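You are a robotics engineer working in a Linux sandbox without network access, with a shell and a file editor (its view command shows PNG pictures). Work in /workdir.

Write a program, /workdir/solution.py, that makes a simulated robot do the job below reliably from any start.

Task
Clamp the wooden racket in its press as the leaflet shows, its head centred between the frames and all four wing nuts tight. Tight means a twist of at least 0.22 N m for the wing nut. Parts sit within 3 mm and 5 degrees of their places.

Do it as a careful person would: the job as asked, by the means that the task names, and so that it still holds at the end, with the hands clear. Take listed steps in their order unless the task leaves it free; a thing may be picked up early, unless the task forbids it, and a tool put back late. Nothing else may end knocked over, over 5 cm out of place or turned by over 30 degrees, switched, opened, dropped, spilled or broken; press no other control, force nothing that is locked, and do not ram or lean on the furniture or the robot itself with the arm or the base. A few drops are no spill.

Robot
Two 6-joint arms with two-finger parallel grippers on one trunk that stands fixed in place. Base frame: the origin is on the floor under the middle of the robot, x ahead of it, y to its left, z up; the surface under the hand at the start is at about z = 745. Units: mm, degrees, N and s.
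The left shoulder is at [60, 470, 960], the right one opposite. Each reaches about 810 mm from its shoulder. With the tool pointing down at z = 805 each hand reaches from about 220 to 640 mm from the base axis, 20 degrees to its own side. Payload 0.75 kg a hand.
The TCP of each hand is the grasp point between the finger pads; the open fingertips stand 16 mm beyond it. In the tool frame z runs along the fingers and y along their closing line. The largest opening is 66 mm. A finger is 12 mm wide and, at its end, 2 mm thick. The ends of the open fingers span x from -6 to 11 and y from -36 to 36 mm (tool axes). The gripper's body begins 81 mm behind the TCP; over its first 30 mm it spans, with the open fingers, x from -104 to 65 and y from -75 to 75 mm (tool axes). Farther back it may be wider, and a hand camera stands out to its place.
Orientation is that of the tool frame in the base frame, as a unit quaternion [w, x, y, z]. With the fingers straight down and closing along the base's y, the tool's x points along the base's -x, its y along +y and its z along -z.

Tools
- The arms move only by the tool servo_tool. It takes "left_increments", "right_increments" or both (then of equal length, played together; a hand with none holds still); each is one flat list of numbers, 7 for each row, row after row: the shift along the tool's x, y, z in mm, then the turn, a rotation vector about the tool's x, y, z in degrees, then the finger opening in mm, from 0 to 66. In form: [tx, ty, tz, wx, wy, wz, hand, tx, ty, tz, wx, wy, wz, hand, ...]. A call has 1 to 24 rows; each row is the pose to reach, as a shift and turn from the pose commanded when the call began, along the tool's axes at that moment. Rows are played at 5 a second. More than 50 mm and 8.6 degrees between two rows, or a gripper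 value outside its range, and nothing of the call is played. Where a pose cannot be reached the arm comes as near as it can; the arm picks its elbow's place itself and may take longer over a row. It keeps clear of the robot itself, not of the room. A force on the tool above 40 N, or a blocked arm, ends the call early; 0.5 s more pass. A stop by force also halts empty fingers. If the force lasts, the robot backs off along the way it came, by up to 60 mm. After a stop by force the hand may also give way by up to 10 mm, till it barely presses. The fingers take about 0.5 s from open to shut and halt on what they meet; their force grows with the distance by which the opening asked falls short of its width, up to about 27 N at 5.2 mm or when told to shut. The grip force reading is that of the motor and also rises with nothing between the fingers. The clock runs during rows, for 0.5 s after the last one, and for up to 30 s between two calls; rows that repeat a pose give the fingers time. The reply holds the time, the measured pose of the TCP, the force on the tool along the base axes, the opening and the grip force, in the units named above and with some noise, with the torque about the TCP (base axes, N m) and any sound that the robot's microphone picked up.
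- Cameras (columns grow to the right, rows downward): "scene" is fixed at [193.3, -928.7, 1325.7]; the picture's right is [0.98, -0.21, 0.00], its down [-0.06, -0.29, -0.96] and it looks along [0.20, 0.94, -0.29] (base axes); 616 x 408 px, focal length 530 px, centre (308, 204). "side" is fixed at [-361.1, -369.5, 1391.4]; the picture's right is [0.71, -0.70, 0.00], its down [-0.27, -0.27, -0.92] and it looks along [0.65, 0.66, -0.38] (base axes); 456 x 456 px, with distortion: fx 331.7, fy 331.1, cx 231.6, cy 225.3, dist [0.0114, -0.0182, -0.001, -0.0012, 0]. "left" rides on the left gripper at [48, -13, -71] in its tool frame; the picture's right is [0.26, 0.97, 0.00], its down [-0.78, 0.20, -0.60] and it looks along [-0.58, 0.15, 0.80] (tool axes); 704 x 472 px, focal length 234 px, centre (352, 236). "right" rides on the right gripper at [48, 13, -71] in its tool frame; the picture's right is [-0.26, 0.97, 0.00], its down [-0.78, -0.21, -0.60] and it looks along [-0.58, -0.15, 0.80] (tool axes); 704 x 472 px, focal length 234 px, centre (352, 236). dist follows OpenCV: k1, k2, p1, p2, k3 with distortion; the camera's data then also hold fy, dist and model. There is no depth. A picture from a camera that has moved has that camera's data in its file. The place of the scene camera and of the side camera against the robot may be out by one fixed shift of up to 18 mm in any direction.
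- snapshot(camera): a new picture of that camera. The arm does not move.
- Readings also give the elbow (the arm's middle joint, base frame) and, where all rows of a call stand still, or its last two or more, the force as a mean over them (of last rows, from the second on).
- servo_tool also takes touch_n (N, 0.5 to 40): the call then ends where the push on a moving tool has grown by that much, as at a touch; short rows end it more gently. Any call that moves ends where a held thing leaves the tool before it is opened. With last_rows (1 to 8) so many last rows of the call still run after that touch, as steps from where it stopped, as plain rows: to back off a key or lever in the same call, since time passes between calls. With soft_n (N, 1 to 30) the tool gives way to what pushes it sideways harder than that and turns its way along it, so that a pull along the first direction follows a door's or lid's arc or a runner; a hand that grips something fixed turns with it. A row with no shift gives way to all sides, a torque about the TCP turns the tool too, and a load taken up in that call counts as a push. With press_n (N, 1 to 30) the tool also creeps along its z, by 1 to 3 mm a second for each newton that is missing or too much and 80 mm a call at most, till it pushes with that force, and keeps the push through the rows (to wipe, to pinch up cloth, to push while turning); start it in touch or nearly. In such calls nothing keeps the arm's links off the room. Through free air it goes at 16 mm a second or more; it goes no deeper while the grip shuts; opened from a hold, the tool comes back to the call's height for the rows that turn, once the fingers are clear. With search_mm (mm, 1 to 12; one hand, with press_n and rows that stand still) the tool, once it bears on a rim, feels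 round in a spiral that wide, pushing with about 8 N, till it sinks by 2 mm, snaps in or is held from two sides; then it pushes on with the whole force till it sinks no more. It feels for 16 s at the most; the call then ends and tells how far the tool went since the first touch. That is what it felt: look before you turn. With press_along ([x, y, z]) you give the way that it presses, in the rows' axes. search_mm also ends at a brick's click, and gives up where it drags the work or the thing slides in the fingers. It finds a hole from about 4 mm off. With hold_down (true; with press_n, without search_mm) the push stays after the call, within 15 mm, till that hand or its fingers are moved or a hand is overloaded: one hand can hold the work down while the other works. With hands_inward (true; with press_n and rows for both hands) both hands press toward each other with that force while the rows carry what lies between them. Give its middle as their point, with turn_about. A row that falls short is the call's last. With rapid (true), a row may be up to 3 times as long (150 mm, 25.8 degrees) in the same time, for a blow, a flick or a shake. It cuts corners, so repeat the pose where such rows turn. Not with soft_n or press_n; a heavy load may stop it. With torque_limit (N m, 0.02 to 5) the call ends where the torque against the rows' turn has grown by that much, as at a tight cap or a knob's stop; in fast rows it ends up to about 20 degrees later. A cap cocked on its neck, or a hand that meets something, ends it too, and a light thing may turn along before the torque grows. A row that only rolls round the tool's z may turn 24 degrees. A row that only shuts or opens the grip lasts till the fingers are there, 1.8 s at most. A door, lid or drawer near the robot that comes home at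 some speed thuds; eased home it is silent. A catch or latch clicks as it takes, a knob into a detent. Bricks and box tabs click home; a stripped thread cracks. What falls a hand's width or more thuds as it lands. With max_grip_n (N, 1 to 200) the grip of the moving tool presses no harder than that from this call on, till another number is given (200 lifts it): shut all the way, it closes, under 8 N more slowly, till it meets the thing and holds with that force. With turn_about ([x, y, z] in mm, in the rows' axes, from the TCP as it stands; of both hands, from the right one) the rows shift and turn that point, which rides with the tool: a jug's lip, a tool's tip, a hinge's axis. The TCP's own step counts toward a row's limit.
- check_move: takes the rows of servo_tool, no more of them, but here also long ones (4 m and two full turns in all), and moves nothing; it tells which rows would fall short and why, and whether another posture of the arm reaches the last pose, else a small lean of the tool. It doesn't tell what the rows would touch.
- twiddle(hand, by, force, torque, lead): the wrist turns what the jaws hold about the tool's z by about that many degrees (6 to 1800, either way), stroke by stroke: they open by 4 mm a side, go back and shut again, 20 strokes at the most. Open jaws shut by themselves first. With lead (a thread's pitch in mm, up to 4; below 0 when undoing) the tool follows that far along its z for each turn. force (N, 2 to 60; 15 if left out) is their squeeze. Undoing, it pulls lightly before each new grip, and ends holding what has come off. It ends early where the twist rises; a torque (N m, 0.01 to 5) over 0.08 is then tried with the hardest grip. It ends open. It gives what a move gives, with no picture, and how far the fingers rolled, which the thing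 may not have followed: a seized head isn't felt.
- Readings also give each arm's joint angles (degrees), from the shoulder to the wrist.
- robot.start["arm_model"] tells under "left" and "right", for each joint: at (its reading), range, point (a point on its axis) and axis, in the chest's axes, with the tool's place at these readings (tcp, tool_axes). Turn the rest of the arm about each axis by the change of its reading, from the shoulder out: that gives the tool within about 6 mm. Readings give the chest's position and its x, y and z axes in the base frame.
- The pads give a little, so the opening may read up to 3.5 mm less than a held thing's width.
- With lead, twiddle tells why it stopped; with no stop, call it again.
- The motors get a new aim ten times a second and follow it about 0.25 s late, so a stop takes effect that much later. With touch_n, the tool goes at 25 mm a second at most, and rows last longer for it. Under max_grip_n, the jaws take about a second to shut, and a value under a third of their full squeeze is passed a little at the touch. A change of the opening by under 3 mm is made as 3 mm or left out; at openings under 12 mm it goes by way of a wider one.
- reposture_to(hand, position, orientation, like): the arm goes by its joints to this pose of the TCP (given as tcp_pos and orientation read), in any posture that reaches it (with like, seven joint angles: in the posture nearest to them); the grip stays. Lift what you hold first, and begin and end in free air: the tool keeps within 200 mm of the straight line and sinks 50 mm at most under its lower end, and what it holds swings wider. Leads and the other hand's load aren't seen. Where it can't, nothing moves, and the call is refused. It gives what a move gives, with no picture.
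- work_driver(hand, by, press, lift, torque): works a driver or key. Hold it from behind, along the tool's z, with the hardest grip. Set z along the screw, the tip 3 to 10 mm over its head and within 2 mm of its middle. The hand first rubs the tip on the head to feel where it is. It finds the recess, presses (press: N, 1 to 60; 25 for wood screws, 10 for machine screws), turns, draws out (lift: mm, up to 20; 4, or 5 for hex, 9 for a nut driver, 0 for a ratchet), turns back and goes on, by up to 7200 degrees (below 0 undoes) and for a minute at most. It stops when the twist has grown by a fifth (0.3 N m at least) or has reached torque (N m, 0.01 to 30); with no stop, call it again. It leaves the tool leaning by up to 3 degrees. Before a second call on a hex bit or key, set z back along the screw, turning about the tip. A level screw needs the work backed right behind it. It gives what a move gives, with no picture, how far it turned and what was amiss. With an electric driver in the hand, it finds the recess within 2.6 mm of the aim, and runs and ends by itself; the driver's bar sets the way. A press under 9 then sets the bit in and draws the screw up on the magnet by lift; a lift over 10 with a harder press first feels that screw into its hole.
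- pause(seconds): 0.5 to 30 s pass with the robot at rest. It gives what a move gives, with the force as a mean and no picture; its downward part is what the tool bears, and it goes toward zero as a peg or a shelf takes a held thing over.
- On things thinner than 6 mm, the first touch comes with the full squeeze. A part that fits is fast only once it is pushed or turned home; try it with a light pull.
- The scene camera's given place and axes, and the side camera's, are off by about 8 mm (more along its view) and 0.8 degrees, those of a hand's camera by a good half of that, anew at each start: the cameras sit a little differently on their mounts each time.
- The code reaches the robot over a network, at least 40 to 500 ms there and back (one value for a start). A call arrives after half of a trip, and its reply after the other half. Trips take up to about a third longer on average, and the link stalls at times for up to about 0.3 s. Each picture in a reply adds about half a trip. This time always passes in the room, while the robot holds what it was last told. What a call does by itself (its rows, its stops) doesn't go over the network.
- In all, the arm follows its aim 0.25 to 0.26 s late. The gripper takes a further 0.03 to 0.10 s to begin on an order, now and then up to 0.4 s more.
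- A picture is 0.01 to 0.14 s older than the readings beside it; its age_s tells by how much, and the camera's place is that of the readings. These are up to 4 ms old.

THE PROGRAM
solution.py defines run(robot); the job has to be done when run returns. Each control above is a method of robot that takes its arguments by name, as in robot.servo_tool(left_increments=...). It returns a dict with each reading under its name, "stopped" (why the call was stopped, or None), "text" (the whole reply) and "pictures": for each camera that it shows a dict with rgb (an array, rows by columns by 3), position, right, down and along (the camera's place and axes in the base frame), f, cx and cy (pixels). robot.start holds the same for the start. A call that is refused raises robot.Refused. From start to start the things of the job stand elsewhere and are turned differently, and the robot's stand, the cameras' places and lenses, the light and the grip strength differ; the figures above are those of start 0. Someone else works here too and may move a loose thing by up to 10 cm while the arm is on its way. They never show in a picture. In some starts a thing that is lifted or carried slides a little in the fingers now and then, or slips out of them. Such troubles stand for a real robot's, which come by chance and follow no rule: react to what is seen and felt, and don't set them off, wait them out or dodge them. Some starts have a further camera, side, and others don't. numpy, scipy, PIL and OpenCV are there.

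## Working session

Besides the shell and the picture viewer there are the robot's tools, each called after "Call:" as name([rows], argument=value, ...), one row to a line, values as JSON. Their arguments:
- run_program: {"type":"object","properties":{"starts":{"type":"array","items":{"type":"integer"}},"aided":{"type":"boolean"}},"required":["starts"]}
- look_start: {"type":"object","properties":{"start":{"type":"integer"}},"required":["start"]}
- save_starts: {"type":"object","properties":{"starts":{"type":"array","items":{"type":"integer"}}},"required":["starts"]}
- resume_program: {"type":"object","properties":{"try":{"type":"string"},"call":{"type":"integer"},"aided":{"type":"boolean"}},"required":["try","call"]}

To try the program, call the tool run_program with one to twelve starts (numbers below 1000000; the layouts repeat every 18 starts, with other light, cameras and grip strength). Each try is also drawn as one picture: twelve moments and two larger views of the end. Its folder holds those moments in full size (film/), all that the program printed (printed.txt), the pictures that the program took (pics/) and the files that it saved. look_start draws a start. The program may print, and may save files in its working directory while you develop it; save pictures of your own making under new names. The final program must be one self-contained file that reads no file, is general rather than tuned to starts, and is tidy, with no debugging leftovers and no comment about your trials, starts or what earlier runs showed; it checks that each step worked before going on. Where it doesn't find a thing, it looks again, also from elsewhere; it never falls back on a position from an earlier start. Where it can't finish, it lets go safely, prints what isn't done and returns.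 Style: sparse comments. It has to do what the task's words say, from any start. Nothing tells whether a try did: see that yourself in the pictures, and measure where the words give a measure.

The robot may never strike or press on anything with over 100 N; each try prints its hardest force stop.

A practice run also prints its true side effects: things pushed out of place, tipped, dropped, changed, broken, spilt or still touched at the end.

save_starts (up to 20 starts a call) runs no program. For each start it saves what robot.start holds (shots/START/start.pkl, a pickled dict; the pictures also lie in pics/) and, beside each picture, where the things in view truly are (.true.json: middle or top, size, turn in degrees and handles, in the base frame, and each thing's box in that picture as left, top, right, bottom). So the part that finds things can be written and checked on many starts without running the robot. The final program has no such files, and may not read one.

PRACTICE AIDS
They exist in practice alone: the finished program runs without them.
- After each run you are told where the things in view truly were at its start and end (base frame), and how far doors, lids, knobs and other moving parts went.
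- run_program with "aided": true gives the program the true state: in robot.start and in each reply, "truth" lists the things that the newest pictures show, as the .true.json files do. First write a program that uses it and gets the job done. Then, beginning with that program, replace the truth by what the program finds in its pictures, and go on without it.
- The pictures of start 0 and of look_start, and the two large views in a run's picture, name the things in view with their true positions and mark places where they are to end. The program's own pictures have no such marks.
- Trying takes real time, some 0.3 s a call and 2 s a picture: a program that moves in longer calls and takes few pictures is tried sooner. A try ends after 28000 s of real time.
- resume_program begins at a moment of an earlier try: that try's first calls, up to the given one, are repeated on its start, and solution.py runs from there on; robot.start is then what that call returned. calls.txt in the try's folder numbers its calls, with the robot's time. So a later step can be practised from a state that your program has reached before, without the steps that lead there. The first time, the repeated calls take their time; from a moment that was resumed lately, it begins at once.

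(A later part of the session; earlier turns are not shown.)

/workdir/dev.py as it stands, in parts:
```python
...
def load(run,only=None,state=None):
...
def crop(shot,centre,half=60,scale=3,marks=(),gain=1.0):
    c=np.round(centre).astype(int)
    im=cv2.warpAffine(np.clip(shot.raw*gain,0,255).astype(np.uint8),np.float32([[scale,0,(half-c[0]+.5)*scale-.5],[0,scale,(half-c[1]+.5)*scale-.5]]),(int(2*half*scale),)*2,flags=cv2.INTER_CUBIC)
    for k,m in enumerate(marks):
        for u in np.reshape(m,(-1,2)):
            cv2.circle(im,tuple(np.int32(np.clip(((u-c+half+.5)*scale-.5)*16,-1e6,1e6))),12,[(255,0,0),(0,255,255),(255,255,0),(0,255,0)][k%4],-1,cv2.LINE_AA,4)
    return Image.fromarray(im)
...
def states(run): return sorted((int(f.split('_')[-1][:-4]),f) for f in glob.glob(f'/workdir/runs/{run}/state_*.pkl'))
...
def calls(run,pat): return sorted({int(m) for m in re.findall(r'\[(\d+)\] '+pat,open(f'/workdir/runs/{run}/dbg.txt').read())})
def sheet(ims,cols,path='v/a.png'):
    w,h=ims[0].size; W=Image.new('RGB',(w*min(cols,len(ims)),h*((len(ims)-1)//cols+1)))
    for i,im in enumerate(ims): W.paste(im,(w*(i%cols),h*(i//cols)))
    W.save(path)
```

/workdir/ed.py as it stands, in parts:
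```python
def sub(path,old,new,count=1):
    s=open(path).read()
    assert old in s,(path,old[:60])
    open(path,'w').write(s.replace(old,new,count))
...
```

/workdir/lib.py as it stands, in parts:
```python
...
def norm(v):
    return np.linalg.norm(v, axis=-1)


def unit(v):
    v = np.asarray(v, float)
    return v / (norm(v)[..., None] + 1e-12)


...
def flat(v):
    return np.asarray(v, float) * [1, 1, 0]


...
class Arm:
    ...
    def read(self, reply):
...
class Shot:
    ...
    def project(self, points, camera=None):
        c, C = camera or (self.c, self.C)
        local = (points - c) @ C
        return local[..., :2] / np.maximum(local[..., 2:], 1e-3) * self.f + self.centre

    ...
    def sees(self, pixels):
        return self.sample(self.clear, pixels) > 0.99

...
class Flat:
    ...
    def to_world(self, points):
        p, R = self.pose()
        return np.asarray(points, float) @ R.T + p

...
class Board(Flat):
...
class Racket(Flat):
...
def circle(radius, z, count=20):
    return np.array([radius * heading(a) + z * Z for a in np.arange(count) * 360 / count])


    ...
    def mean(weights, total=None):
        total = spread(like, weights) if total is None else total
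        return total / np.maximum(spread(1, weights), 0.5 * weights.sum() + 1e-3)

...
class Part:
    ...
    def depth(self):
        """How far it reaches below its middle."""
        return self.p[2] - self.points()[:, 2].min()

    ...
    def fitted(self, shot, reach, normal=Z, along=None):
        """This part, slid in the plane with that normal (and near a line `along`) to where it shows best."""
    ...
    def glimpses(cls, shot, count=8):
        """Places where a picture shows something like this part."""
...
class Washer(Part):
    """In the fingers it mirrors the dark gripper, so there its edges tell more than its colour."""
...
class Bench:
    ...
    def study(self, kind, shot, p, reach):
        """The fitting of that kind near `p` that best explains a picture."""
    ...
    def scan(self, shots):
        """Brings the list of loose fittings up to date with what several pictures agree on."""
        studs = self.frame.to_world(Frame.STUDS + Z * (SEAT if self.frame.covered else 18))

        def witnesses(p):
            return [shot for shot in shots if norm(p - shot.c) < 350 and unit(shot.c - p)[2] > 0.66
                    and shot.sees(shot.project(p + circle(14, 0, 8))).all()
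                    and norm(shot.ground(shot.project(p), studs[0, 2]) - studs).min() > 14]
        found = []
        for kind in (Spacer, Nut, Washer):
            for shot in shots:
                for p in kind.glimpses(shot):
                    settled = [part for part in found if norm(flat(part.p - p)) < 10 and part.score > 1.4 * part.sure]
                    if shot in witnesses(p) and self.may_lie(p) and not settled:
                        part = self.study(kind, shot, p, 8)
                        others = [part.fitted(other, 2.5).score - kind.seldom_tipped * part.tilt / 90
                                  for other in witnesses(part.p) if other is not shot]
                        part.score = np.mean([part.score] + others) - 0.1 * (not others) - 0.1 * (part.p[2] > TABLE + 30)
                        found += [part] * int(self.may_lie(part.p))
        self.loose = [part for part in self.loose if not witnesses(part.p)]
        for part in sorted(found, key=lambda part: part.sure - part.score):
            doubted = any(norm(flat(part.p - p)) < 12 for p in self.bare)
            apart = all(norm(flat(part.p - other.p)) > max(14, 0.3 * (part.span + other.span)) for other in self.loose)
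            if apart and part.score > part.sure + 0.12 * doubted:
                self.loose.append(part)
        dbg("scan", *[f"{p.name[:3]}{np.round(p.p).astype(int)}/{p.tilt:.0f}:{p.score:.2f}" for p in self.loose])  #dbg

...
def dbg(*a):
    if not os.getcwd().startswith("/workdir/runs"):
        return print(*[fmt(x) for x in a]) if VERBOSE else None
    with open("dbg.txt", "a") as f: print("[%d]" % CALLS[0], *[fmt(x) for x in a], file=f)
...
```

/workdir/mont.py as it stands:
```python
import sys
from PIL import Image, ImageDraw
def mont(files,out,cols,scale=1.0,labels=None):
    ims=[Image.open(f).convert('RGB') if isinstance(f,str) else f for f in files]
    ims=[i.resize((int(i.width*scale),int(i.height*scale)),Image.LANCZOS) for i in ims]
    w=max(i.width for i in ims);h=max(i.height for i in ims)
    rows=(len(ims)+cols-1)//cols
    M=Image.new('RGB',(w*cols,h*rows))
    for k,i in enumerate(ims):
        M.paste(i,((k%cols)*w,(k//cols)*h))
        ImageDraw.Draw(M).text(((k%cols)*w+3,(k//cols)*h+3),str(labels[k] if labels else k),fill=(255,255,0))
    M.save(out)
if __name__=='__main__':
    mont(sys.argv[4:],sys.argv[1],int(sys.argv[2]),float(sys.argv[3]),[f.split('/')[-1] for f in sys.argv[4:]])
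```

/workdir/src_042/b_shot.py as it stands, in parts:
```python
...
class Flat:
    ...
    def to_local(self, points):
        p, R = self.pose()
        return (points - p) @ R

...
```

```bash
cd /workdir && cat > an40.py <<'E'
from dev import *
run='045_start153/'
job,shots=load(run,only=range(370,390),state=[f for k,f in states(run[:-1]) if k>=387][0])
print(list(shots))
b=job.bench
ims=[]
p=b.board.to_world([0,84,Board.RAIL+1.5]); print(p)
for n,s in shots.items():
    if s.arm.side!='right': continue
    uv=s.project(p)
    w=b.study(Washer,s,p,8)
    print(n,uv.round(),w.p.round(1),w.score,w.tilt,'glimpses',[np.round(g[:2]).astype(int).tolist() for g in Washer.glimpses(s)], s.sees(s.project(p+circle(14,0,8))).all(), unit(s.c-p)[2], norm(s.c-p))
    ims.append(crop(s,s.project(b.board.to_world([0,30,18])),110,2))
sheet(ims,4)
E
python3 an40.py
```

```text
[376, 378, 380, 382, 384, 387]
[372.07 -28.   763.5 ]
380 [412. 178.] [371.5 -27.3 763.5] 0.5553282499313354 0.0 glimpses [[373, -25], [388, -196], [383, -138], [378, -82], [433, -95], [452, -67], [453, -178], [159, -6]] True 0.8467877957238918 330.8544668935816
382 [454. 148.] [370.9 -27.3 763.5] 0.47395077466964725 0.0 glimpses [[381, -140], [371, -25], [385, -197], [376, -82], [451, -67], [451, -170], [426, -21], [533, -129]] False 0.8932880903380535 258.9884564376476
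384 [383. 224.] [370.5 -27.2 763.5] 0.5350277423858643 0.0 glimpses [[383, -197], [379, -139], [374, -82], [369, -23], [427, -22], [434, -134], [483, -102], [483, -118]] True 0.8275311255997801 280.61825274148345
387 [400.  28.] [371.5 -27.7 763.5] 0.39189714193344116 0.0 glimpses [[377, -84], [385, -200], [382, -142], [372, -26], [452, -171], [452, -70], [532, 11], [437, -90]] True 0.9858791344842401 234.86672764597964
```

View /workdir/v/a.png

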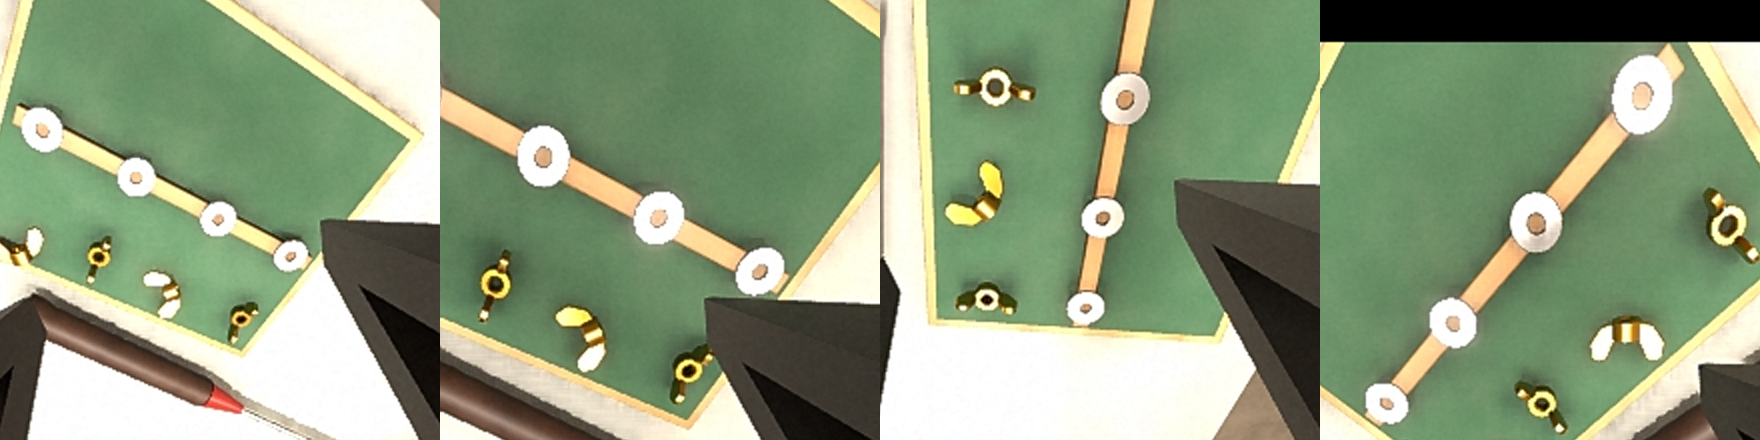

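```bash
cd /workdir && cat > an41.py <<'E'
from dev import *
import sys
for run in sorted(glob.glob('runs/045_*')+glob.glob('runs/041_*')):
    run=run.split('/')[1]
    txt=open(f'runs/{run}/dbg.txt').read()
    n0=min(calls(run,'close washer'))
    scans=[n for n in calls(run,'scan') if n<n0]
    n=scans[-1]
    job,shots=load(run+'/',only=range(n-8,n+1),state=[f for k,f in states(run) if k>=n][0])
    b=job.bench
    S=[s for s in shots.values() if s.arm.side=='right'][-3:]
    out=[]
    for y in (84,56,28,0,-28,-56,-84):
        p=b.board.to_world([0,y,Board.RAIL+1.5])
        sc=[Washer(p).fitted(s,6 ).score for s in S if s.sees(s.project(p+circle(14,0,8))).all()]
        out.append('%.2f'%np.mean(sc) if sc else ' -- ')
    print(run,*out)
E
python3 an41.py
```

```text
041_start36 0.67 0.02 0.69 0.00 0.74 0.01 0.71
041_start38 0.60 0.01 0.62 0.00 0.65 0.01 0.61
041_start40 0.67 -0.01 0.67 0.01 0.73 0.00 0.71
041_start41 0.59 0.01 0.63 0.00 0.65 0.00 0.69
041_start42 0.62 0.00 0.71 0.00 0.74 0.01 0.73
041_start45 0.71 -0.01 0.66 0.01 0.70 0.01 0.69
041_start48 0.61 0.01 0.63 0.00 0.67 0.00 0.64
041_start49 0.64 0.01 0.65 0.01 0.70 0.01 0.66
041_start52 0.68 0.02 0.70 0.01 0.71 0.01 0.70
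041_start53 0.74 0.00 0.63 0.01 0.62 0.01 0.62
041_start55 0.73 0.01 0.65 0.01 0.72 0.01 0.72
041_start57 0.58 0.01 0.59 0.01 0.63 0.00 0.63
045_start102 0.62 0.01 0.64 0.00 0.71 0.01 0.68
045_start111 0.70 0.01 0.64 0.00 0.68 0.01 0.69
045_start114 0.53 0.00 0.59 0.00 0.62 0.01 0.61
045_start120 0.64 0.00 0.65 0.00 0.70 0.01 0.68
045_start121 0.61 0.02 0.65 0.01 0.71 0.01 0.66
045_start123 0.61 0.01 0.59 0.00 0.59 0.01 0.55
045_start126 0.67 0.01 0.65 0.00 0.70 0.01 0.69
045_start130 0.44 -0.00 0.59 0.00 0.61 0.01 0.58
045_start133 0.65 0.00 0.62 0.00 0.61 0.01 0.60
045_start147 0.70 0.01 0.63 0.00 0.65 0.01 0.62
045_start148 0.70 0.01 0.68 0.01 0.73 0.00 0.70
045_start153 0.46 0.01 0.53 0.00 0.52 0.02 0.49
```

```bash
cd /workdir && cat > e13.py <<'E'
from ed import *
sub(E,"""            apart = all(norm(flat(part.p - other.p)) > max(14, 0.3 * (part.span + other.span)) for other in self.loose)
            if apart and part.score > part.sure + 0.12 * doubted:
""","""            on_rail = isinstance(part, Washer) and abs(self.board.to_local(part.p - part.depth() * Z)[2] - Board.RAIL) < 0.5
            apart = all(norm(flat(part.p - other.p)) > max(14, 0.3 * (part.span + other.span)) for other in self.loose)
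            if apart and part.score > part.sure + 0.12 * doubted - 0.16 * on_rail:
""")
E
python3 e13.py; grep -n "def to_local" -A6 src/b_shot.py; . ./g.sh; W=200 g 045 147 225 345 | head -70; sed -n 300,310p runs/045_start147/calls.txt | cut -c1-300
```

```text
175:    def to_local(self, points):
176-        p, R = self.pose()
177-        return (points - p) @ R
178-
179-    def match(self, shot, reach):
180-        """Edge points that this thing shows in a picture, and the share of those expected."""
181-        outline = self.outline(self.to_local(shot.c))
[226] held spacer 16.50 [0.81] [-0.13 -0.36 -0.12]
[226] restage spacer [350. -15. 750.95] 0.67 0.00
[234] staged [2.16 1.75 -1.2] 0.00 0.76
[239] close spacer [350.17 -10.51 749.75] [-1.99 2.75 0.] 0.00 0.82 grip left 300.00 0
[245] shut [0.51 -0.59 -0.64] 16.50
[247] held spacer 16.50 [0.8] [0.47 -0.02 0.28]
[252] held spacer 16.50 [0.73] [0.04 0.08 0.01]
[252] stud [1.43 -4.55 0.] 0.64
[252] stud [1.68 -3.37 0.] 0.57
[252] sighted [1.81 -4.62 -0.99] 0.47
[260] onto spacer 3 0 [-0.18 0.32 2.8] [0.83 0.08 -1.05]
[265] held spacer 16.50 [0.64] [0.7 -0.14 0.43]
[265] stud [1.73 -4.97 0.] 0.65
[265] stud [1.69 -3.44 0.] 0.46
[265] sighted [1.88 -5.01 -0.42] 0.28
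[271] onto spacer 3 0 [-0.55 0.1 2.41] [0.66 0.19 0.72]
[279] onto spacer 3 -1.30 [0.14 0.1 3.8] [-0.63 0.05 -7.03]
[281] held spacer 16.50 [0.43] [-0.21 0.16 -0.15]
[287] spacer [0.83 0.17 0.] 0.56
[287] spacer [0.66 0.88 0.] 0.66
[287] sighted [0.75 0.22 -0.81] 0.34
[287] CHECKPOINT 4 slip_on clock 471.20 cpu 19.45
[290] track Frame [464.53 156.48 -0.71] [2.02 -3.49 0.82] 0.90 [0.09 0.1 0.06]
[292] candidate Racket [320. 488. 0.29] 0.87
[292] candidate Racket [588. 476. 0.29] 0.33
[292] track Racket [319.91 491.96 -3.76] [-0.09 3.96 -4.05] 0.63 [0.11 0.27 0.35]
[294] track Racket [320.2 488.83 -5.58] [0.29 -3.13 -1.83] 0.43 [0.13 0.17 0.38]
[294] shaft 210 [464.78 176.48 -0.71] 33 0
[297] unmoved racket [0. 0. 0.]
[300] candidate Racket [320. 488. -1.58] 0.88
[300] candidate Racket [588. 476. -1.58] 0.33
[300] track Racket [320.12 491.91 -3.7] [0.12 3.91 -2.12] 0.63 [0.11 0.28 0.35]
[306] TEXT servo_tool stopped in row 6 (left hand): the force on the tool passed its limit at 41 N (the readings are from after the stop); the commanded pose is now the measured one
[306] TROUBLE fit_racket the left arm was stopped: stopped in row 6 (left hand): the force on the tool passed its limit at 41 N (the readings are from after the stop); the commanded pose is now the me
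[314] candidate Racket [324. 484. -1.58] 0.88
[314] candidate Racket [592. 468. -9.58] 0.41
[314] candidate Racket [464. 164. 6.42] 0.38
[314] settle racket [323.29 485.82 -1.32] [5.16 -0.38 -1.05] [0.86 0.86 0.86 0.86 0.86 0.86]
[314] shaft 220 [320.2 488.83 -5.58] 0 0
[320] clasp racket [0.12 0.29 -0.44] 6.30 [0.85 -0.26 -0.13]
[328] track Frame [464.18 156.36 -0.69] [-0.35 -0.12 0.02] 0.91 [0.09 0.09 0.06]
[330] candidate Racket [320. 488. -5.6] 0.83
[330] candidate Racket [588. 476. -1.6] 0.34
[330] track Racket [318.44 492.81 -7.77] [-1.56 4.81 -2.17] 0.63 [0.11 0.29 0.36]
[332] track Racket [318.95 489.05 -8.91] [0.51 -3.77 -1.14] 0.39 [0.12 0.17 0.39]
[332] shaft 200 [464.42 176.35 -0.69] 27 0
[335] unmoved racket [0. 0. 0.]
[338] candidate Racket [320. 488. -4.91] 0.84
[338] candidate Racket [588. 476. -0.91] 0.33
[338] track Racket [318.56 492.65 -7.63] [-1.44 4.65 -2.72] 0.64 [0.11 0.28 0.36]
[345] clasp racket [-0.18 0.92 0.3] 6.30 [-1.63 -0.4 0.79]
300 495.2 s snapshot
301 500.6 s servo_tool
302 502.4 s servo_tool
303 504.1 s servo_tool
304 506.1 s servo_tool
305 507.7 s servo_tool
306 509.4 s servo_tool
307 511.2 s servo_tool
308 512.6 s servo_tool
309 516.4 s servo_tool
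310 516.8 s snapshot
```

```bash
cd /workdir && cat src/a_core.py
```

```text
"""Clamps a racket in its press: spacers, racket, top frame, washers, wing nuts."""
import copy
from contextlib import suppress
from itertools import islice, product

import cv2
import numpy as np
from scipy.ndimage import gaussian_filter1d
from scipy.spatial import cKDTree
from scipy.spatial.transform import Rotation

cv2.setNumThreads(1)

X, Y, Z = np.eye(3)
DOWN = np.diag([-1.0, 1.0, -1.0])
TABLE = 745.0
TIP = 16.0
PAD_X = 3.5
WIDE = 66.0
REACH = 601.0


class Trouble(Exception):
    """A step that did not work out."""


def rot(vector):
    return cv2.Rodrigues(np.radians(np.asarray(vector, float)))[0]


def vec(matrix):
    return Rotation.from_matrix(matrix).as_rotvec(degrees=True)


def norm(v):
    return np.linalg.norm(v, axis=-1)


def unit(v):
    v = np.asarray(v, float)
    return v / (norm(v)[..., None] + 1e-12)


def heading(degrees):
    return rot(Z * degrees)[:, 0]


def bearing(v):
    return np.degrees(np.arctan2(v[1], v[0]))


def wrap(degrees, period=360.0):
    return (degrees + period / 2) % period - period / 2


def flat(v):
    return np.asarray(v, float) * [1, 1, 0]


def downward(yaw, lean=0.0):
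    """Tool axes with the camera facing `yaw` and the fingers leaning that way by `lean`."""
    return rot(Z * yaw) @ rot(-Y * lean) @ DOWN


def refine(residuals, x, sigma, scale, rounds=4, centre=0.0):
    """Robust Gauss-Newton with a Gaussian prior; gives the estimate and its spread."""
    x, sigma = np.array(x, float), np.asarray(sigma, float)
    for _ in range(rounds):
        r = residuals(x)
        jac = np.stack([(residuals(x + d) - r) * 1e3 for d in np.eye(len(x)) * 1e-3], 1)
        weighted = jac / (1 + (r / scale) ** 2)[:, None]
        info = weighted.T @ jac + np.diag(sigma ** -2.0)
        x -= np.linalg.solve(info, weighted.T @ r + (x - centre) / sigma ** 2)
    return x, np.sqrt(np.diag(np.linalg.inv(info)))


class Chain:
    """Kinematics of one arm, from the model that the robot gives."""
    USED = [0, 1, 3, 4, 5, 6]

    def __init__(self, model, chest, chest_axes):
        self.home = np.array(model["at"])[self.USED]
        self.low, self.high = np.array(model["range"])[self.USED].T
        self.axes = unit(np.array(model["axis"])[self.USED] @ chest_axes)
        self.points = np.array(model["point"])[self.USED] @ chest_axes + chest
        self.tcp = np.array(model["tcp"]) @ chest_axes + chest
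        self.tool = Rotation.from_matrix((np.array(model["tool_axes"]) @ chest_axes).T).as_matrix()

    def moved(self, shift, turn):
        """The same arm with its base shifted, and turned about the shoulder."""
        other, pivot = copy.copy(self), self.points[1]
        other.points, other.tcp = ((p - pivot) @ turn.T + pivot + shift for p in (self.points, self.tcp))
        other.axes, other.tool = self.axes @ turn.T, turn @ self.tool
        return other

    def links(self, q):
        axes, points, turn, shift = [], [], np.eye(3), np.zeros(3)
        for axis, point, angle in zip(self.axes, self.points, q - self.home):
            axes.append(turn @ axis)
            points.append(turn @ point + shift)
            turn = turn @ rot(axis * angle)
            shift = points[-1] - turn @ point
        return np.array(axes), np.array(points), turn @ self.tcp + shift, turn @ self.tool

    def pose(self, q):
        return self.links(q)[2:]

    def jacobian(self, q):
        axes, points, p, _ = self.links(q)
        return np.vstack([np.radians(np.cross(axes, p - points)).T, axes.T])

    def solve(self, p, R, q):
        """Joint angles for a pose, from the seed `q`; None if it is out of reach."""
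        for _ in range(30):
            axes, points, at, turn = self.links(q)
            miss = np.r_[p - at, vec(R @ turn.T)]
            if norm(miss) < 0.01:
                return q
            jac = np.vstack([np.radians(np.cross(axes, at - points)).T, axes.T])
            step = np.linalg.solve(jac.T @ jac + 1e-3 * np.eye(6), jac.T @ miss)
            q = q + step * min(1.0, 25 / np.abs(step).max())
        return None

    def leeway(self, q):
        return min((q - self.low).min(), (self.high - q).min())

    def loads(self, q):
        """Rough gravity moment on each joint."""
        axes, points, p, R = self.links(q)
        masses = np.array([(points[1] + points[2]) / 2, (points[2] + points[4]) / 2, p - 110 * R[:, 2]])
        return np.array([np.cross(masses[first:] - point, -Z).sum(0) @ axis
                         for first, axis, point in zip((0, 0, 1, 2, 2, 2), axes, points)]) / 100


class Arm:
    """One arm in true coordinates. Its moves allow for its calibration, sag and joint friction.

    `errors` holds joint offsets, joint give under load, the camera's shift and turn, the base's shift and turn.
    """
    FRICTION = np.array([0.13, 0.22, 0.2, 0.12, 0.18, 0.15])
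    LOADED_FRICTION = np.array([0, 0.06, 0.035, 0, 0, 0])
    SLIGHT = np.array([0.025, 0.035, 0.04, 0.07, 0.07, 0.25])

    def __init__(self, robot, side):
        start = robot.start
        self.robot, self.side = robot, side
        self.chain = Chain(start["arm_model"][side], np.array(start["chest position"]), np.array(start["chest axes"]))
        self.reply = start
        self.correct(np.zeros(24))
        self.mounts = []
        self.cast = None
        self.grip = WIDE
        self.lag = np.r_[0, -0.11, -0.1, np.zeros(9), np.ones(6)]
        self.doubt = np.diag(np.r_[np.zeros(6), 0, 0.03, 0.06, 0.3, 0.3, 0, [0.05] * 6, [0.2] * 6] ** 2)
        self.resync()

    def correct(self, errors):
        self.errors = errors
        self.true = self.chain.moved(errors[18:21], rot(errors[21:24]))
        self.shoulder = self.true.points[1]
        self.read(self.reply)

    def read(self, reply):
        self.reply = reply
        w, x, y, z = self.reading("orientation")
        self.told = self.reading("tcp_pos"), Rotation.from_quat([x, y, z, w]).as_matrix()
        rough = self.reading("joint angles")[Chain.USED]
        exact = self.chain.solve(*self.told, rough)
        self.q = exact if exact is not None and np.abs(exact - rough).max() < 1 else rough
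        self.p, self.R = self.true.pose(self.q + self.bend(self.q))

    def reading(self, name):
        return np.array(self.reply[f"{self.side}_{name}"], float)

    @property
    def opening(self):
        return float(self.reading("opening"))

    @property
    def tip(self):
        return self.p + self.R @ [PAD_X, 0, TIP]

    def bend(self, q):
        return self.errors[:6] + self.errors[6:12] * self.chain.loads(q)

    def joints(self, p, R, seed=None):
        """True joint angles for a pose, or None if it is not comfortably within reach."""
        chain = self.true
        wrist = p - 200 * R[:, 2]
        if not 230 < norm(wrist - self.shoulder) < REACH:
            return None
        if seed is None:
            seed = np.array([0.0, 35, 80, 0, 65, 0])
            seed[0] = chain.home[0] + wrap(bearing(wrist - self.shoulder)
                                           - bearing(chain.points[4] - self.shoulder)) * chain.axes[0][2]
            seed[5] = vec(chain.pose(seed)[1].T @ R)[2] * np.sign(chain.axes[5] @ chain.tool[:, 2])
        q = chain.solve(p, R, seed)
        return q if q is not None and chain.leeway(q) > 6 and q[4] > 12 else None

    def reaches(self, p, R, above=40, spare=8):
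        """Whether it can work at a pose, with some reach to `spare` and room to come from above and to turn the wrist."""
        q = self.joints(p, R) if norm(p - 200 * R[:, 2] - self.shoulder) < REACH - spare else None
        return (q is not None and self.chain.leeway(q) > 6 + spare / 4 and abs(q[5]) < 150 and q[4] > 20
                and self.joints(p + Z * above, R, q) is not None)

    def leaned(self, p, R, limit=36, step=4):
        """The given tool axes, leaned away from the shoulder as little as reach demands."""
        axis = np.cross(unit(flat(p - self.shoulder)), Z)
        options = (rot(axis * lean) @ R for lean in range(0, limit + 1, step))
        return next((option for option in options if self.joints(p, option) is not None), R)

    def play(self, commands, **options):
        """Sends rows of commanded joint angles, as increments of the tool's pose."""
        for first in range(0, len(commands), 24):
            before, origin = (self.q, self.command), self.chain.pose(self.command)
            batch = commands[first:first + 24]
            rows = []
            for command in batch:
                p, R = self.chain.pose(command)
                rows += [*(p - origin[0]) @ origin[1], *vec(origin[1].T @ R), self.grip]
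            try:
                self.read(self.robot.servo_tool(**{f"{self.side}_increments": [float(v) for v in rows]}, **options))
            except self.robot.Refused as refusal:
                raise Trouble(f"a move was refused ({refusal})")
            dbg_call(self, batch, before)  #dbg
            if self.reply["stopped"] or "press_n" in options or "soft_n" in options:
                self.resync()
                return self.reply["stopped"]
            self.command = batch[-1]
        return None

    def trailing(self, q, way):
        """How the terms of `lag` (sag, drift, friction) make each joint trail its command."""
        loads = self.chain.loads(q)
        return np.c_[np.diag(loads), np.eye(6), np.diag(way * (self.FRICTION + self.LOADED_FRICTION * np.abs(loads)))]

    def resync(self):
        """Where the robot has set the command itself, it is only known to be near the arm."""
        self.command, self.pivot = self.q + self.trailing(self.q, 0) @ self.lag, self.told[0]
        self.doubt[:6], self.doubt[:, :6] = 0, 0
        self.doubt[:6, :6] = np.diag(np.array([2.5, 2.5, 4, 0.8, 0.6, 0.4]) ** 2)

    def follow(self, path, hold=1, free=True, **options):
        """Runs through true joint angles, leading each joint by its sag and friction."""
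        commands, command, at, start, way = [], self.command, self.q, self.q, np.zeros(6)
        for true in path:
            q = true - self.bend(true)
            moving = np.abs(q - at) > self.SLIGHT
            way, at = np.where(moving, np.sign(q - at), way), np.where(moving, q, at)
            command = np.where(moving, q + self.trailing(q, way) @ self.lag, command)
            commands.append(command)
        stopped = self.play(commands + commands[-1:] * hold, **options)
        drift = np.r_[[0.12] * 3, [0.012] * 3, np.zeros(6), [0.012] * 6, [0.005] * 6]
        self.doubt += np.diag((drift * (1 + 0.08 * norm((self.q - start)[1:5]))) ** 2)
        if free and hold and not stopped and way.any():
            self.learn(way)
        return stopped

    def learn(self, way):
        """Kalman update of the commanded pose and of `lag` from how far the joints trail."""
        lever = np.eye(6)
        lever[:3, 3:] = np.radians(np.cross(np.eye(3), self.told[0] - self.pivot)).T
        slip = np.linalg.solve(self.chain.jacobian(self.command), lever)
        trailing, moved = self.trailing(self.q, way), way != 0
        h = np.c_[-slip, trailing][moved]
        noise = np.array([0.12, 0.2, 0.3, 0.15, 0.25, 0.15])[moved]
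        gain = self.doubt @ h.T @ np.linalg.inv(h @ self.doubt @ h.T + np.diag(noise ** 2))
        surprise = (self.command - self.q - trailing @ self.lag)[moved]
        dbg_learn(self, way, surprise)  #dbg
        change = gain @ surprise
        self.command, self.lag = self.command + slip @ change[:6], self.lag + change[6:]
        self.doubt = self.doubt - gain @ h @ self.doubt

    def line(self, p, R, step):
        """Joint angles along a straight line of the TCP; the wrist turns the way its joints allow."""
        here = self.q + self.bend(self.q)
        near = norm(vec(R @ self.R.T)) < 40
        goal = self.joints(p, R, here) if near else None
        goal = self.joints(p, self.leaned(p, R, 8, 1)) if goal is None else goal
        if goal is None:
            raise Trouble(f"the {self.side} hand cannot reach {np.round(p)}")
        turns = [self.true.pose(here + (goal - here) * t)[1] for t in np.linspace(0, 1, 9)]
        turn = max(norm(vec(a @ b.T)) for a, b in zip(turns, turns[1:])) * 8
        count = int(np.ceil(max(norm(p - self.p) / step, turn / 6.5, 1e-3)))
        shares = np.arange(1, count + 1) / count
        shares = np.r_[shares[0] * 0.4, shares[:-1], 1 - shares[0] * np.array([0.3, 0.1, 0])]
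        path = []
        for t in shares:
            between = here + (goal - here) * t
            q = self.true.solve(self.p + (p - self.p) * t, self.true.pose(between)[1], between)
            path.append(between if q is None else q)
        return path

    def move(self, p, R=None, step=36.0, **options):
        return self.follow(self.line(np.asarray(p, float), self.R if R is None else R, step), **options)

    def go(self, p, R=None, step=36.0, **options):
        stopped = self.move(p, R, step, **options)
        if stopped:
            raise Trouble(f"the {self.side} arm was stopped: {stopped}")

    def descend(self, p, R, within=1.0, height=1.3, tries=3, free=True):
        """Comes down to a pose, again from a little above while it misses."""
        for above in (11, 5, 5, 5, 5)[:tries]:
            self.go(p + Z * above, R)
            self.go(p, R, 4, free=free)
            if norm(flat(self.p - p)) < within and abs(self.p[2] - p[2]) < height:
                break

    def alight(self, p, R):
        """Comes down near a pose until the fingertips bear lightly on what is below."""
        for _ in range(3):
            self.descend(p + 6 * Z, R, 1.0, 2.5)
            idle = self.reading("force")[2]
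            for lower in (0, 1.2, 2.4):
                self.go(p - lower * Z, R, 3, free=False)
                push, short = self.reading("force")[2] - idle, self.p[2] - p[2] + lower
                dbg("alight", lower, short, push, idle)  #dbg
                if push + short > 2.5:
                    break
            if short < 2.5:
                return
            p = p + Z * (short - lower - 1)

    def roll(self, degrees, step=23.0, **options):
        """Turns the last joint alone, clockwise as the hand sees it."""
        way = np.r_[np.zeros(5), np.sign(self.chain.axes[5] @ self.chain.tool[:, 2])]
        angles = np.linspace(0, degrees, int(np.ceil(abs(degrees) / step)) + 1)[1:]
        return self.play([self.command + way * angle for angle in [*angles, degrees]], **options)

    def nudge(self, shift):
        self.play([self.command + np.linalg.solve(self.chain.jacobian(self.command), np.r_[shift, 0, 0, 0])] * 2)

    @property
    def twist(self):
        """The torque that the hand exerts clockwise about its axis."""
        return -self.reading("ft_torque") @ self.told[1][:, 2]

    def fingers(self, opening, hold=1, **options):
        self.grip = float(opening)
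        self.play([self.command] * (1 + hold), **options)
        return self.opening

    def look(self):
        shot = Shot(self, self.robot.snapshot(camera=self.side)["pictures"][self.side])
        dbg_shot(shot)  #dbg
        return shot
```

```bash
cd /workdir && sed -n 1,400p src/b_shot.py
```

```text
class Shot:
    """A picture from a hand camera, with the camera's true pose."""

    def __init__(self, arm, picture):
        self.arm, self.opening = arm, arm.opening
        self.rgb = cv2.GaussianBlur(picture["rgb"].astype(np.float32), (0, 0), 0.7)
        self.size = np.array(self.rgb.shape[1::-1])
        self.f, self.centre = picture["f"], np.array([picture["cx"], picture["cy"]]) - 0.5
        self.told = (np.array(picture["position"], float),
                     np.array([picture["right"], picture["down"], picture["along"]], float).T)
        if len(arm.mounts) < 12:
            arm.mounts.append(np.c_[arm.told[1].T @ (self.told[0] - arm.told[0]), arm.told[1].T @ self.told[1]])
        self.links, self.loads = arm.chain.links(arm.q)[:2], arm.chain.loads(arm.q)
        self.update()
        if arm.cast is None:
            arm.cast = self.table_colour()
        self.rgb /= arm.cast

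    def update(self):
        self.c, self.C = self.camera(self.arm.errors)
        self.clear = self.beside_fingers()

    def camera(self, errors):
        c, C = self.told
        c, C = c + C @ errors[12:15], C @ rot(errors[15:18])
        for axis, point, angle in list(zip(*self.links, errors[:6] + errors[6:12] * self.loads))[::-1]:
            turn = rot(axis * angle)
            c, C = point + turn @ (c - point), turn @ C
        turn, pivot = rot(errors[21:24]), self.links[1][1]
        return pivot + turn @ (c - pivot) + errors[18:21], turn @ C

    def mount(self, errors=None):
        """The camera's pose in the tool frame."""
        errors = self.arm.errors if errors is None else errors
        nominal = np.mean(self.arm.mounts, 0)
        return nominal[:, 0] + nominal[:, 1:] @ errors[12:15], nominal[:, 1:] @ rot(errors[15:18])

    def tool(self):
        c, C = self.mount()
        R = self.C @ C.T
        return self.c - R @ c, R

    def project(self, points, camera=None):
        c, C = camera or (self.c, self.C)
        local = (points - c) @ C
        return local[..., :2] / np.maximum(local[..., 2:], 1e-3) * self.f + self.centre

    def ground(self, pixels, z):
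        rays = np.concatenate([(pixels - self.centre) / self.f, np.ones_like(pixels[..., :1])], -1) @ self.C.T
        return self.c + rays * ((z - self.c[2]) / np.minimum(rays[..., 2:], -1e-3))

    def sample(self, image, pixels):
        uv = np.clip(pixels, -9, 4000).astype(np.float32).reshape(len(pixels), -1, 2)
        return cv2.remap(image, uv, None, cv2.INTER_LINEAR).reshape(pixels.shape[:-1] + image.shape[2:])

    def sees(self, pixels):
        return self.sample(self.clear, pixels) > 0.99

    def beside_fingers(self):
        mask = np.ones(self.rgb.shape[:2], np.float32)
        for side in (1, -1):
            corners = np.array([[-21, 5.5, -38], [-1.4, 0, TIP], [8.3, 0, TIP], [8.3, 2, TIP], [13, 12, -7]])
            uv = self.project((corners + [0, self.opening / 2, 0]) * [1, side, 1], self.mount())
            rim = uv[0] + (uv[0] - uv[1]) * 3
            outline = [rim, *uv, uv[-1] + [side * 900, -60], [uv[-1][0] + side * 900, rim[1]]]
            cv2.fillPoly(mask, [np.int32(outline)], 0)
        return cv2.erode(mask, np.ones((5, 5) if self.arm.errors.any() else (25, 25)))

    def table_colour(self):
        pixels = np.mgrid[:self.size[0]:4, :self.size[1]:4].reshape(2, -1).T.astype(float)
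        at = self.ground(pixels, TABLE)
        near = (norm(flat(at - self.c)) < 400) & (at[:, 0] > 250) & self.sees(pixels)
        colours = self.sample(self.rgb, pixels[near])
        colour = np.median(colours[colours[:, 2] > np.percentile(colours[:, 2], 55)], 0)
        return colour / 175

    def edges(self, outline, reach, kind, camera=None):
        """Where the picture shows each point of an outline (points, tangents, outward normals)."""
        points, tangents, normals = outline
        uv = self.project(points, camera)
        across = unit((self.project(points + tangents, camera) - uv) @ [[0, -1], [1, 0]])
        across *= np.sign(((self.project(points + normals, camera) - uv) * across).sum(1))[:, None]
        steps = np.arange(-reach - 4, reach + 4.1, 0.5)
        profile = self.sample(self.rgb, uv[:, None] + across[:, None] * steps[:, None])
        signal, plausible = kind(profile, profile[:, 2:-14] + 4, profile[:, 14:-2] + 4)
        slope = gaussian_filter1d(signal, 1.4, axis=1, order=1)[:, 8:-8] * 2
        each = np.arange(len(uv))
        best = np.clip((slope * plausible).argmax(1), 1, slope.shape[1] - 2)
        a, b, c = (slope[each, best + k] for k in (-1, 0, 1))
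        found = uv + across * (steps[8 + best] + 0.25 * (a - c) / np.minimum(a - 2 * b + c, -1e-6))[:, None]
        shown = self.sees(found) if camera is None else True
        shown &= ((found > 5) & (found < self.size - 6)).all(1)
        good = shown & plausible[each, best] & (b > 5) & (b >= np.maximum(a, c))
        return found, across, good, shown


def ramp(value, low, high):
    return np.clip((value - low) / (high - low), 0, 1)


def redness(rgb):
    return np.log(rgb[..., 0] / rgb[..., 1])


def warmth(rgb):
    return np.log(rgb[..., 0] / rgb[..., 2])


def wood_edge(profile, inside, outside):
    return profile[..., 2], (warmth(inside) > warmth(outside) + 0.15) & (redness(inside) > 0.1)


def felt_edge(profile, inside, outside):
    return profile[..., 0], (redness(inside) < -0.15) & (warmth(outside) > 0.1)


def rim_edge(profile, inside, outside):
    return profile[..., 2] - 1.15 * profile[..., 1], (np.abs(redness(inside) - 0.23) < 0.2) & (warmth(inside) > 0.25)


def dark_edge(profile, inside, outside):
    return profile[..., 0], inside.max(-1) < 0.5 * outside.max(-1)


def segment(a, b, normal, count):
    a, b = np.array(a, float), np.array(b, float)
    points = a + np.linspace(0, 1, count)[:, None] * (b - a)
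    return np.stack([points, np.tile(unit(b - a), (count, 1)), np.tile(normal, (count, 1))])


def box(a, b, z):
    """Points along a rectangle."""
    corners = np.array([[a, b, z], [-a, b, z], [-a, -b, z], [a, -b, z]])
    return np.concatenate([np.linspace(p, q, int(norm(p - q) / 4) + 2) for p, q in zip(corners, np.roll(corners, 1, 0))])


def finger_outline(opening, eye):
    lines = []
    for side in (1, -1):
        def on(*point):
            return (np.array(point) + [0, opening / 2, 0]) * [1, side, 1]
        lines.append(segment(on(-2.43, 0.27, 13.1), on(-14.12, 3.57, -18.9), [-1, -side / 2, 0], 24))
        lines.append(segment(on(8.92, 3.21, 13.1), on(12.15, 10.32, -2.9), [1, side / 2, 0], 16))
        if opening / 2 - eye[1] * side > 15:
            lines.append(segment(on(0.5, 0, TIP), on(6.5, 0, TIP), [0, -side, 1], 8))
    return np.concatenate(lines, 1)


def placed(outline, p, R):
    turned = outline @ R.T
    turned[0] += p
    return turned


class Flat:
    """A flat thing of known outline; `place` is its x, y and yaw, `tipped` its rise and tilt if it lies on something."""
    turns = np.arange(-44, 45, 4.0)
    least_share = 0.5
    tipping = (20, 8, 8)

    def __init__(self):
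        self.place, self.z, self.tipped = None, TABLE, np.zeros(3)
        self.home = None

    def pose(self, place=None):
        x, y, yaw, rise, *tilt = np.r_[self.place, self.tipped] if place is None else np.r_[place, 0, 0, 0][:6]
        return np.array([x, y, self.z + rise]), rot(Z * yaw) @ rot([*tilt, 0])

    def to_world(self, points):
        p, R = self.pose()
        return np.asarray(points, float) @ R.T + p

    def to_local(self, points):
        p, R = self.pose()
        return (points - p) @ R

    def match(self, shot, reach):
        """Edge points that this thing shows in a picture, and the share of those expected."""
        outline = self.outline(self.to_local(shot.c))
        found, across, good, shown = shot.edges(placed(outline, *self.pose()), reach, self.edge)
        return (outline[0][good], found[good], across[good]), good.sum() / max(shown.sum(), 1)

    def misfit(self, shot, match, place=None, camera=None):
        p, R = self.pose(place)
        points, found, across = match
        return ((shot.project(points @ R.T + p, camera) - found) * across).sum(1) + self.halo

    def track(self, shots, reaches=(10, 5, 3), spread=(8, 8, 3)):
        """Refines the place from pictures; gives the share of its outline that they bear out, or 0."""
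        known = self.place, self.tipped
        x = start = np.concatenate(known)[:len(spread)]
        for reach in reaches:
            matches = [self.match(shot, reach) for shot in shots]
            if sum(len(m[0]) for m, _ in matches) < 25:
                break

            def residuals(place):
                return np.concatenate([self.misfit(s, m, place) for s, (m, _) in zip(shots, matches)])
            x, doubt = refine(residuals, x, spread, max(0.5, reach / 5), 3, start)
            self.place, self.tipped = x[:3], np.r_[x, 0, 0, 0][3:6]
        else:
            share = np.mean(np.abs(residuals(x)) < 1.2) * np.mean([share for _, share in matches])
            dbg("track", type(self).__name__, x, x - start, share, doubt) if len(x) == 3 else 0  #dbg
            if share >= self.least_share:
                return share
        self.place, self.tipped = known
        return 0

    def settle(self, shots, other):
        """Finds it where it may have come down askew on the `other` thing; tells whether it shows."""
        self.z, fits = TABLE, [(0, self.place, np.zeros(3))]
        for place in [self.place] + self.candidates(shots, self.place[2] + self.turns):
            for spreads in [(0, 0, 0), (0.7, 0, 0), (2.2, 0, 0), (1.2, 0, 1.5), (1.2, 0, -1.5), (1.2, 1.1, 0), (1.2, -1.1, 0)]:
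                self.place, self.tipped = place, np.multiply(spreads, self.tipping)
                share = self.track(shots, (20, 12, 7, 4, 3), (25, 25, 10, *self.tipping))
                if self.tipped[0] > (6 if norm((self.place - other.place)[:2]) < 100 else -6):
                    fits.append((share, self.place, self.tipped))
        share, self.place, self.tipped = max(fits, key=lambda fit: fit[0])
        dbg("settle", self.name, self.place, self.tipped, np.sort([f[0] for f in fits])[::-1][:6])  #dbg
        return share > 0

    def confirmed(self, shot):
        return True

    def unmoved(self, shot):
        """Whether its landmark shows where it should, and not beside that."""
        shares = []
        for points in self.LANDMARK:
            uv = shot.project(self.to_world(points))
            seen = shot.sees(uv)
            shares.append((self.marked(shot.sample(shot.rgb, uv) + 4) & seen).sum() / max(seen.sum(), 1))
        dbg("unmoved", self.name, np.array(shares))  #dbg
        return shares[0] > 0.35 > max(shares[1:])

    def candidates(self, shots, yaws):
        """Likely places, best first, from matching the thing's plan against a map of the table."""
        cell, corner = 4.0, np.array([0.0, -620.0])
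        grid = np.dstack([*(np.mgrid[:260, :410] * cell + corner[:, None, None]), np.full((260, 410), self.z + 9)])
        evidence, weight = np.zeros((2, 260, 410), np.float32)
        for shot in shots:
            uv = shot.project(grid)
            seen = shot.sees(uv) * (300 / norm(grid - shot.c)) ** 6
            evidence += seen * np.where(self.coloured(shot.sample(shot.rgb, uv) + 4), 1, -1)
            weight += seen
        evidence = evidence / (weight + 1e-3)
        plan = np.dstack([*(np.mgrid[-45:46, -45:46] * cell), np.zeros((91, 91))])
        scores = []
        for yaw in yaws:
            inside = self.covers(plan @ rot(Z * yaw)).astype(np.uint8)
            around = cv2.dilate(inside, np.ones((9, 9))) - inside
            template = np.float32(inside / inside.sum() - 0.7 * around / around.sum())
            scores.append(cv2.filter2D(evidence, -1, template, borderType=cv2.BORDER_CONSTANT) / 1.7)
        scores, found = np.array(scores), []
        while len(found) < 3 and scores.max() > 0.3:
            k, i, j = np.unravel_index(scores.argmax(), scores.shape)
            found.append(np.array([*grid[i, j, :2], yaws[k]]))
            dbg("candidate", type(self).__name__, found[-1], scores.max())  #dbg
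            scores[:, norm(grid - grid[i, j]) < 170] = 0
        return found


class Board(Flat):
    name = "fittings board"
    HALF = np.array([95.0, 112.5])
    FELT = np.array([89.4, 107.0])
    TOP = 9.0
    RAIL = 17.0
    edge = staticmethod(felt_edge)
    halo = -0.1

    def outline(self, eye):
        a, b = self.FELT
        sides = [segment([s * a, 4 - b, self.TOP], [s * a, b - 4, self.TOP], X * s, 50) for s in (1, -1)]
        ends = [segment([4 - a, s * b, self.TOP], [a - 4, s * b, self.TOP], Y * s, 42) for s in (1, -1)]
        return np.concatenate(sides + ends, 1)

    def covers(self, points):
        return (np.abs(points[..., :2]) < self.FELT).all(-1)

    def level(self, point):
        x, y = np.abs(point[:2])
        return self.RAIL if x < 5.5 and y < 101 else self.TOP if x < self.HALF[0] and y < self.HALF[1] else None

    def skyline(self):
        return np.concatenate([box(x, self.HALF[1], self.TOP) for x in (95, 70, 45, 20)]
                              + [box(*self.HALF, 4), box(5, 100, self.RAIL), box(2, 100, self.RAIL)])

    @staticmethod
    def coloured(rgb):
        return (redness(rgb) < -0.2) & (rgb[..., 1] > 1.08 * rgb[..., 2])


class Frame(Flat):
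    """The studded frame. Its y axis points to the wide end."""
    name = "studded frame"
    STUDS = np.array([[98.0, 118, 0], [-98, 118, 0], [77, -118, 0], [-77, -118, 0]])
    THICK = 10.0
    STUD_TOP = 46.0
    covered = False
    edge = staticmethod(wood_edge)
    halo = -0.1

    @staticmethod
    def middle(y):
        return 87.5 + y * 21 / 236

    def sides(self):
        mid = self.middle
        yield [-110, 133], [110, 133], Y
        yield [-89, -133], [89, -133], -Y
        yield [-78, 103], [78, 103], -Y
        yield [-60, -103], [60, -103], Y
        for s in (1, -1):
            yield [s * 113, 106], [s * 113, 130], X * s
            yield [s * 92, -106], [s * 92, -130], X * s
            for out in (1, -1):
                yield [s * (mid(-99) + 15.06 * out), -99], [s * (mid(99) + 15.06 * out), 99], unit([s, -0.089, 0]) * out

    def outline(self, eye):
        sides = [((eye[:2] - a) @ normal[:2] / eye[2], a, b, normal) for a, b, normal in self.sides()]
        if self.covered:
            sides = sorted((side for side in sides if side[3][:2] @ side[1] > 0), key=lambda side: -side[0])
            sides = sides[:1] + [side for side in sides[1:] if side[0] > 0.2]
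        lines = []
        for facing, a, b, normal in sides:
            z = 0.75 if facing > 0 else self.THICK - 0.75
            lines.append(segment([*a, z], [*b, z], normal, int(norm(np.subtract(a, b)) / 4) + 2))
        return np.concatenate(lines, 1)

    def covers(self, points):
        x, y = np.abs(points[..., 0]), points[..., 1]
        return (np.abs(y) < 133) & (x < self.middle(y) + 15) & ((np.abs(y) > 103) | (x > self.middle(y) - 15))

    def level(self, point):
        return self.THICK if self.covers(point) else None

    def rails(self):
        return np.concatenate([np.linspace([*a, self.THICK], [*b, self.THICK], 40) for a, b, _ in self.sides()])

    def skyline(self):
        return np.concatenate([self.rails()] + [self.STUDS + Z * z for z in range(16, 47, 5)])

    @staticmethod
    def coloured(rgb):
        return (redness(rgb) > 0.17) & (warmth(rgb) > 0.25)

    def barred(self, shot):
        """Whether wood runs across the frame's opening."""
        grid = np.dstack([*np.meshgrid(np.linspace(-45, 45, 10), np.linspace(-36, 36, 25)), np.full((25, 10), 20.0)])
        uv = shot.project(self.to_world(grid))
        seen = shot.sees(uv)
        wood = self.coloured(shot.sample(shot.rgb, uv) + 4) & seen
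        return (wood.sum(1) / np.maximum(seen.sum(1), 4)).max() > 0.7

    def confirmed(self, shot):
        return self.barred(shot) == self.covered


class TopFrame(Frame):
    name = "top frame"
    BAR = np.array([98.0, 12.5, 28.0])
    turns = np.arange(-180, 180, 4.0)
    LANDMARK = [np.linspace([a, -28, 10], [b, -28, 10], 10) for a, b in ((74, 96), (38, 56), (106, 124))]
    marked = staticmethod(Frame.coloured)

    @property
    def least_share(self):
        """On the press, half of its outline has wood behind it."""
        return 0.5 if self.z == TABLE else 0.37

    def level(self, point):
        return self.BAR[2] if (np.abs(point[:2]) < self.BAR[:2]).all() else super().level(point)

    def skyline(self):
        return np.concatenate([self.rails(), box(*self.BAR), box(*self.BAR - 9 * Z)])

    def confirmed(self, shot):
        return self.barred(shot)

    def hides(self, points, eye):
        points, eye = self.to_local(points), self.to_local(eye)
        rays = (eye - points) / (eye - points)[:, 2:]
        return np.any([self.covers(points + rays * (z - points[:, 2:]) + margin)
                       for z in (0, self.THICK) for margin in circle(1.5, 0, 6)], 0)


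class Racket(Flat):
    """Its origin is the middle of the head's underside, its y axis points away from the handle."""
    name = "racket"
    TUBE = np.array([3.83, 5.35])
    edge = staticmethod(rim_edge)
    halo = 0.0
    least_share = 0.36
    tipping = (20, 0.4, 8)
    cover = None
    LANDMARK = [np.linspace([-9, y, 11], [9, y, 11], 12) for y in (-365, -325, -410)]

    @staticmethod
```

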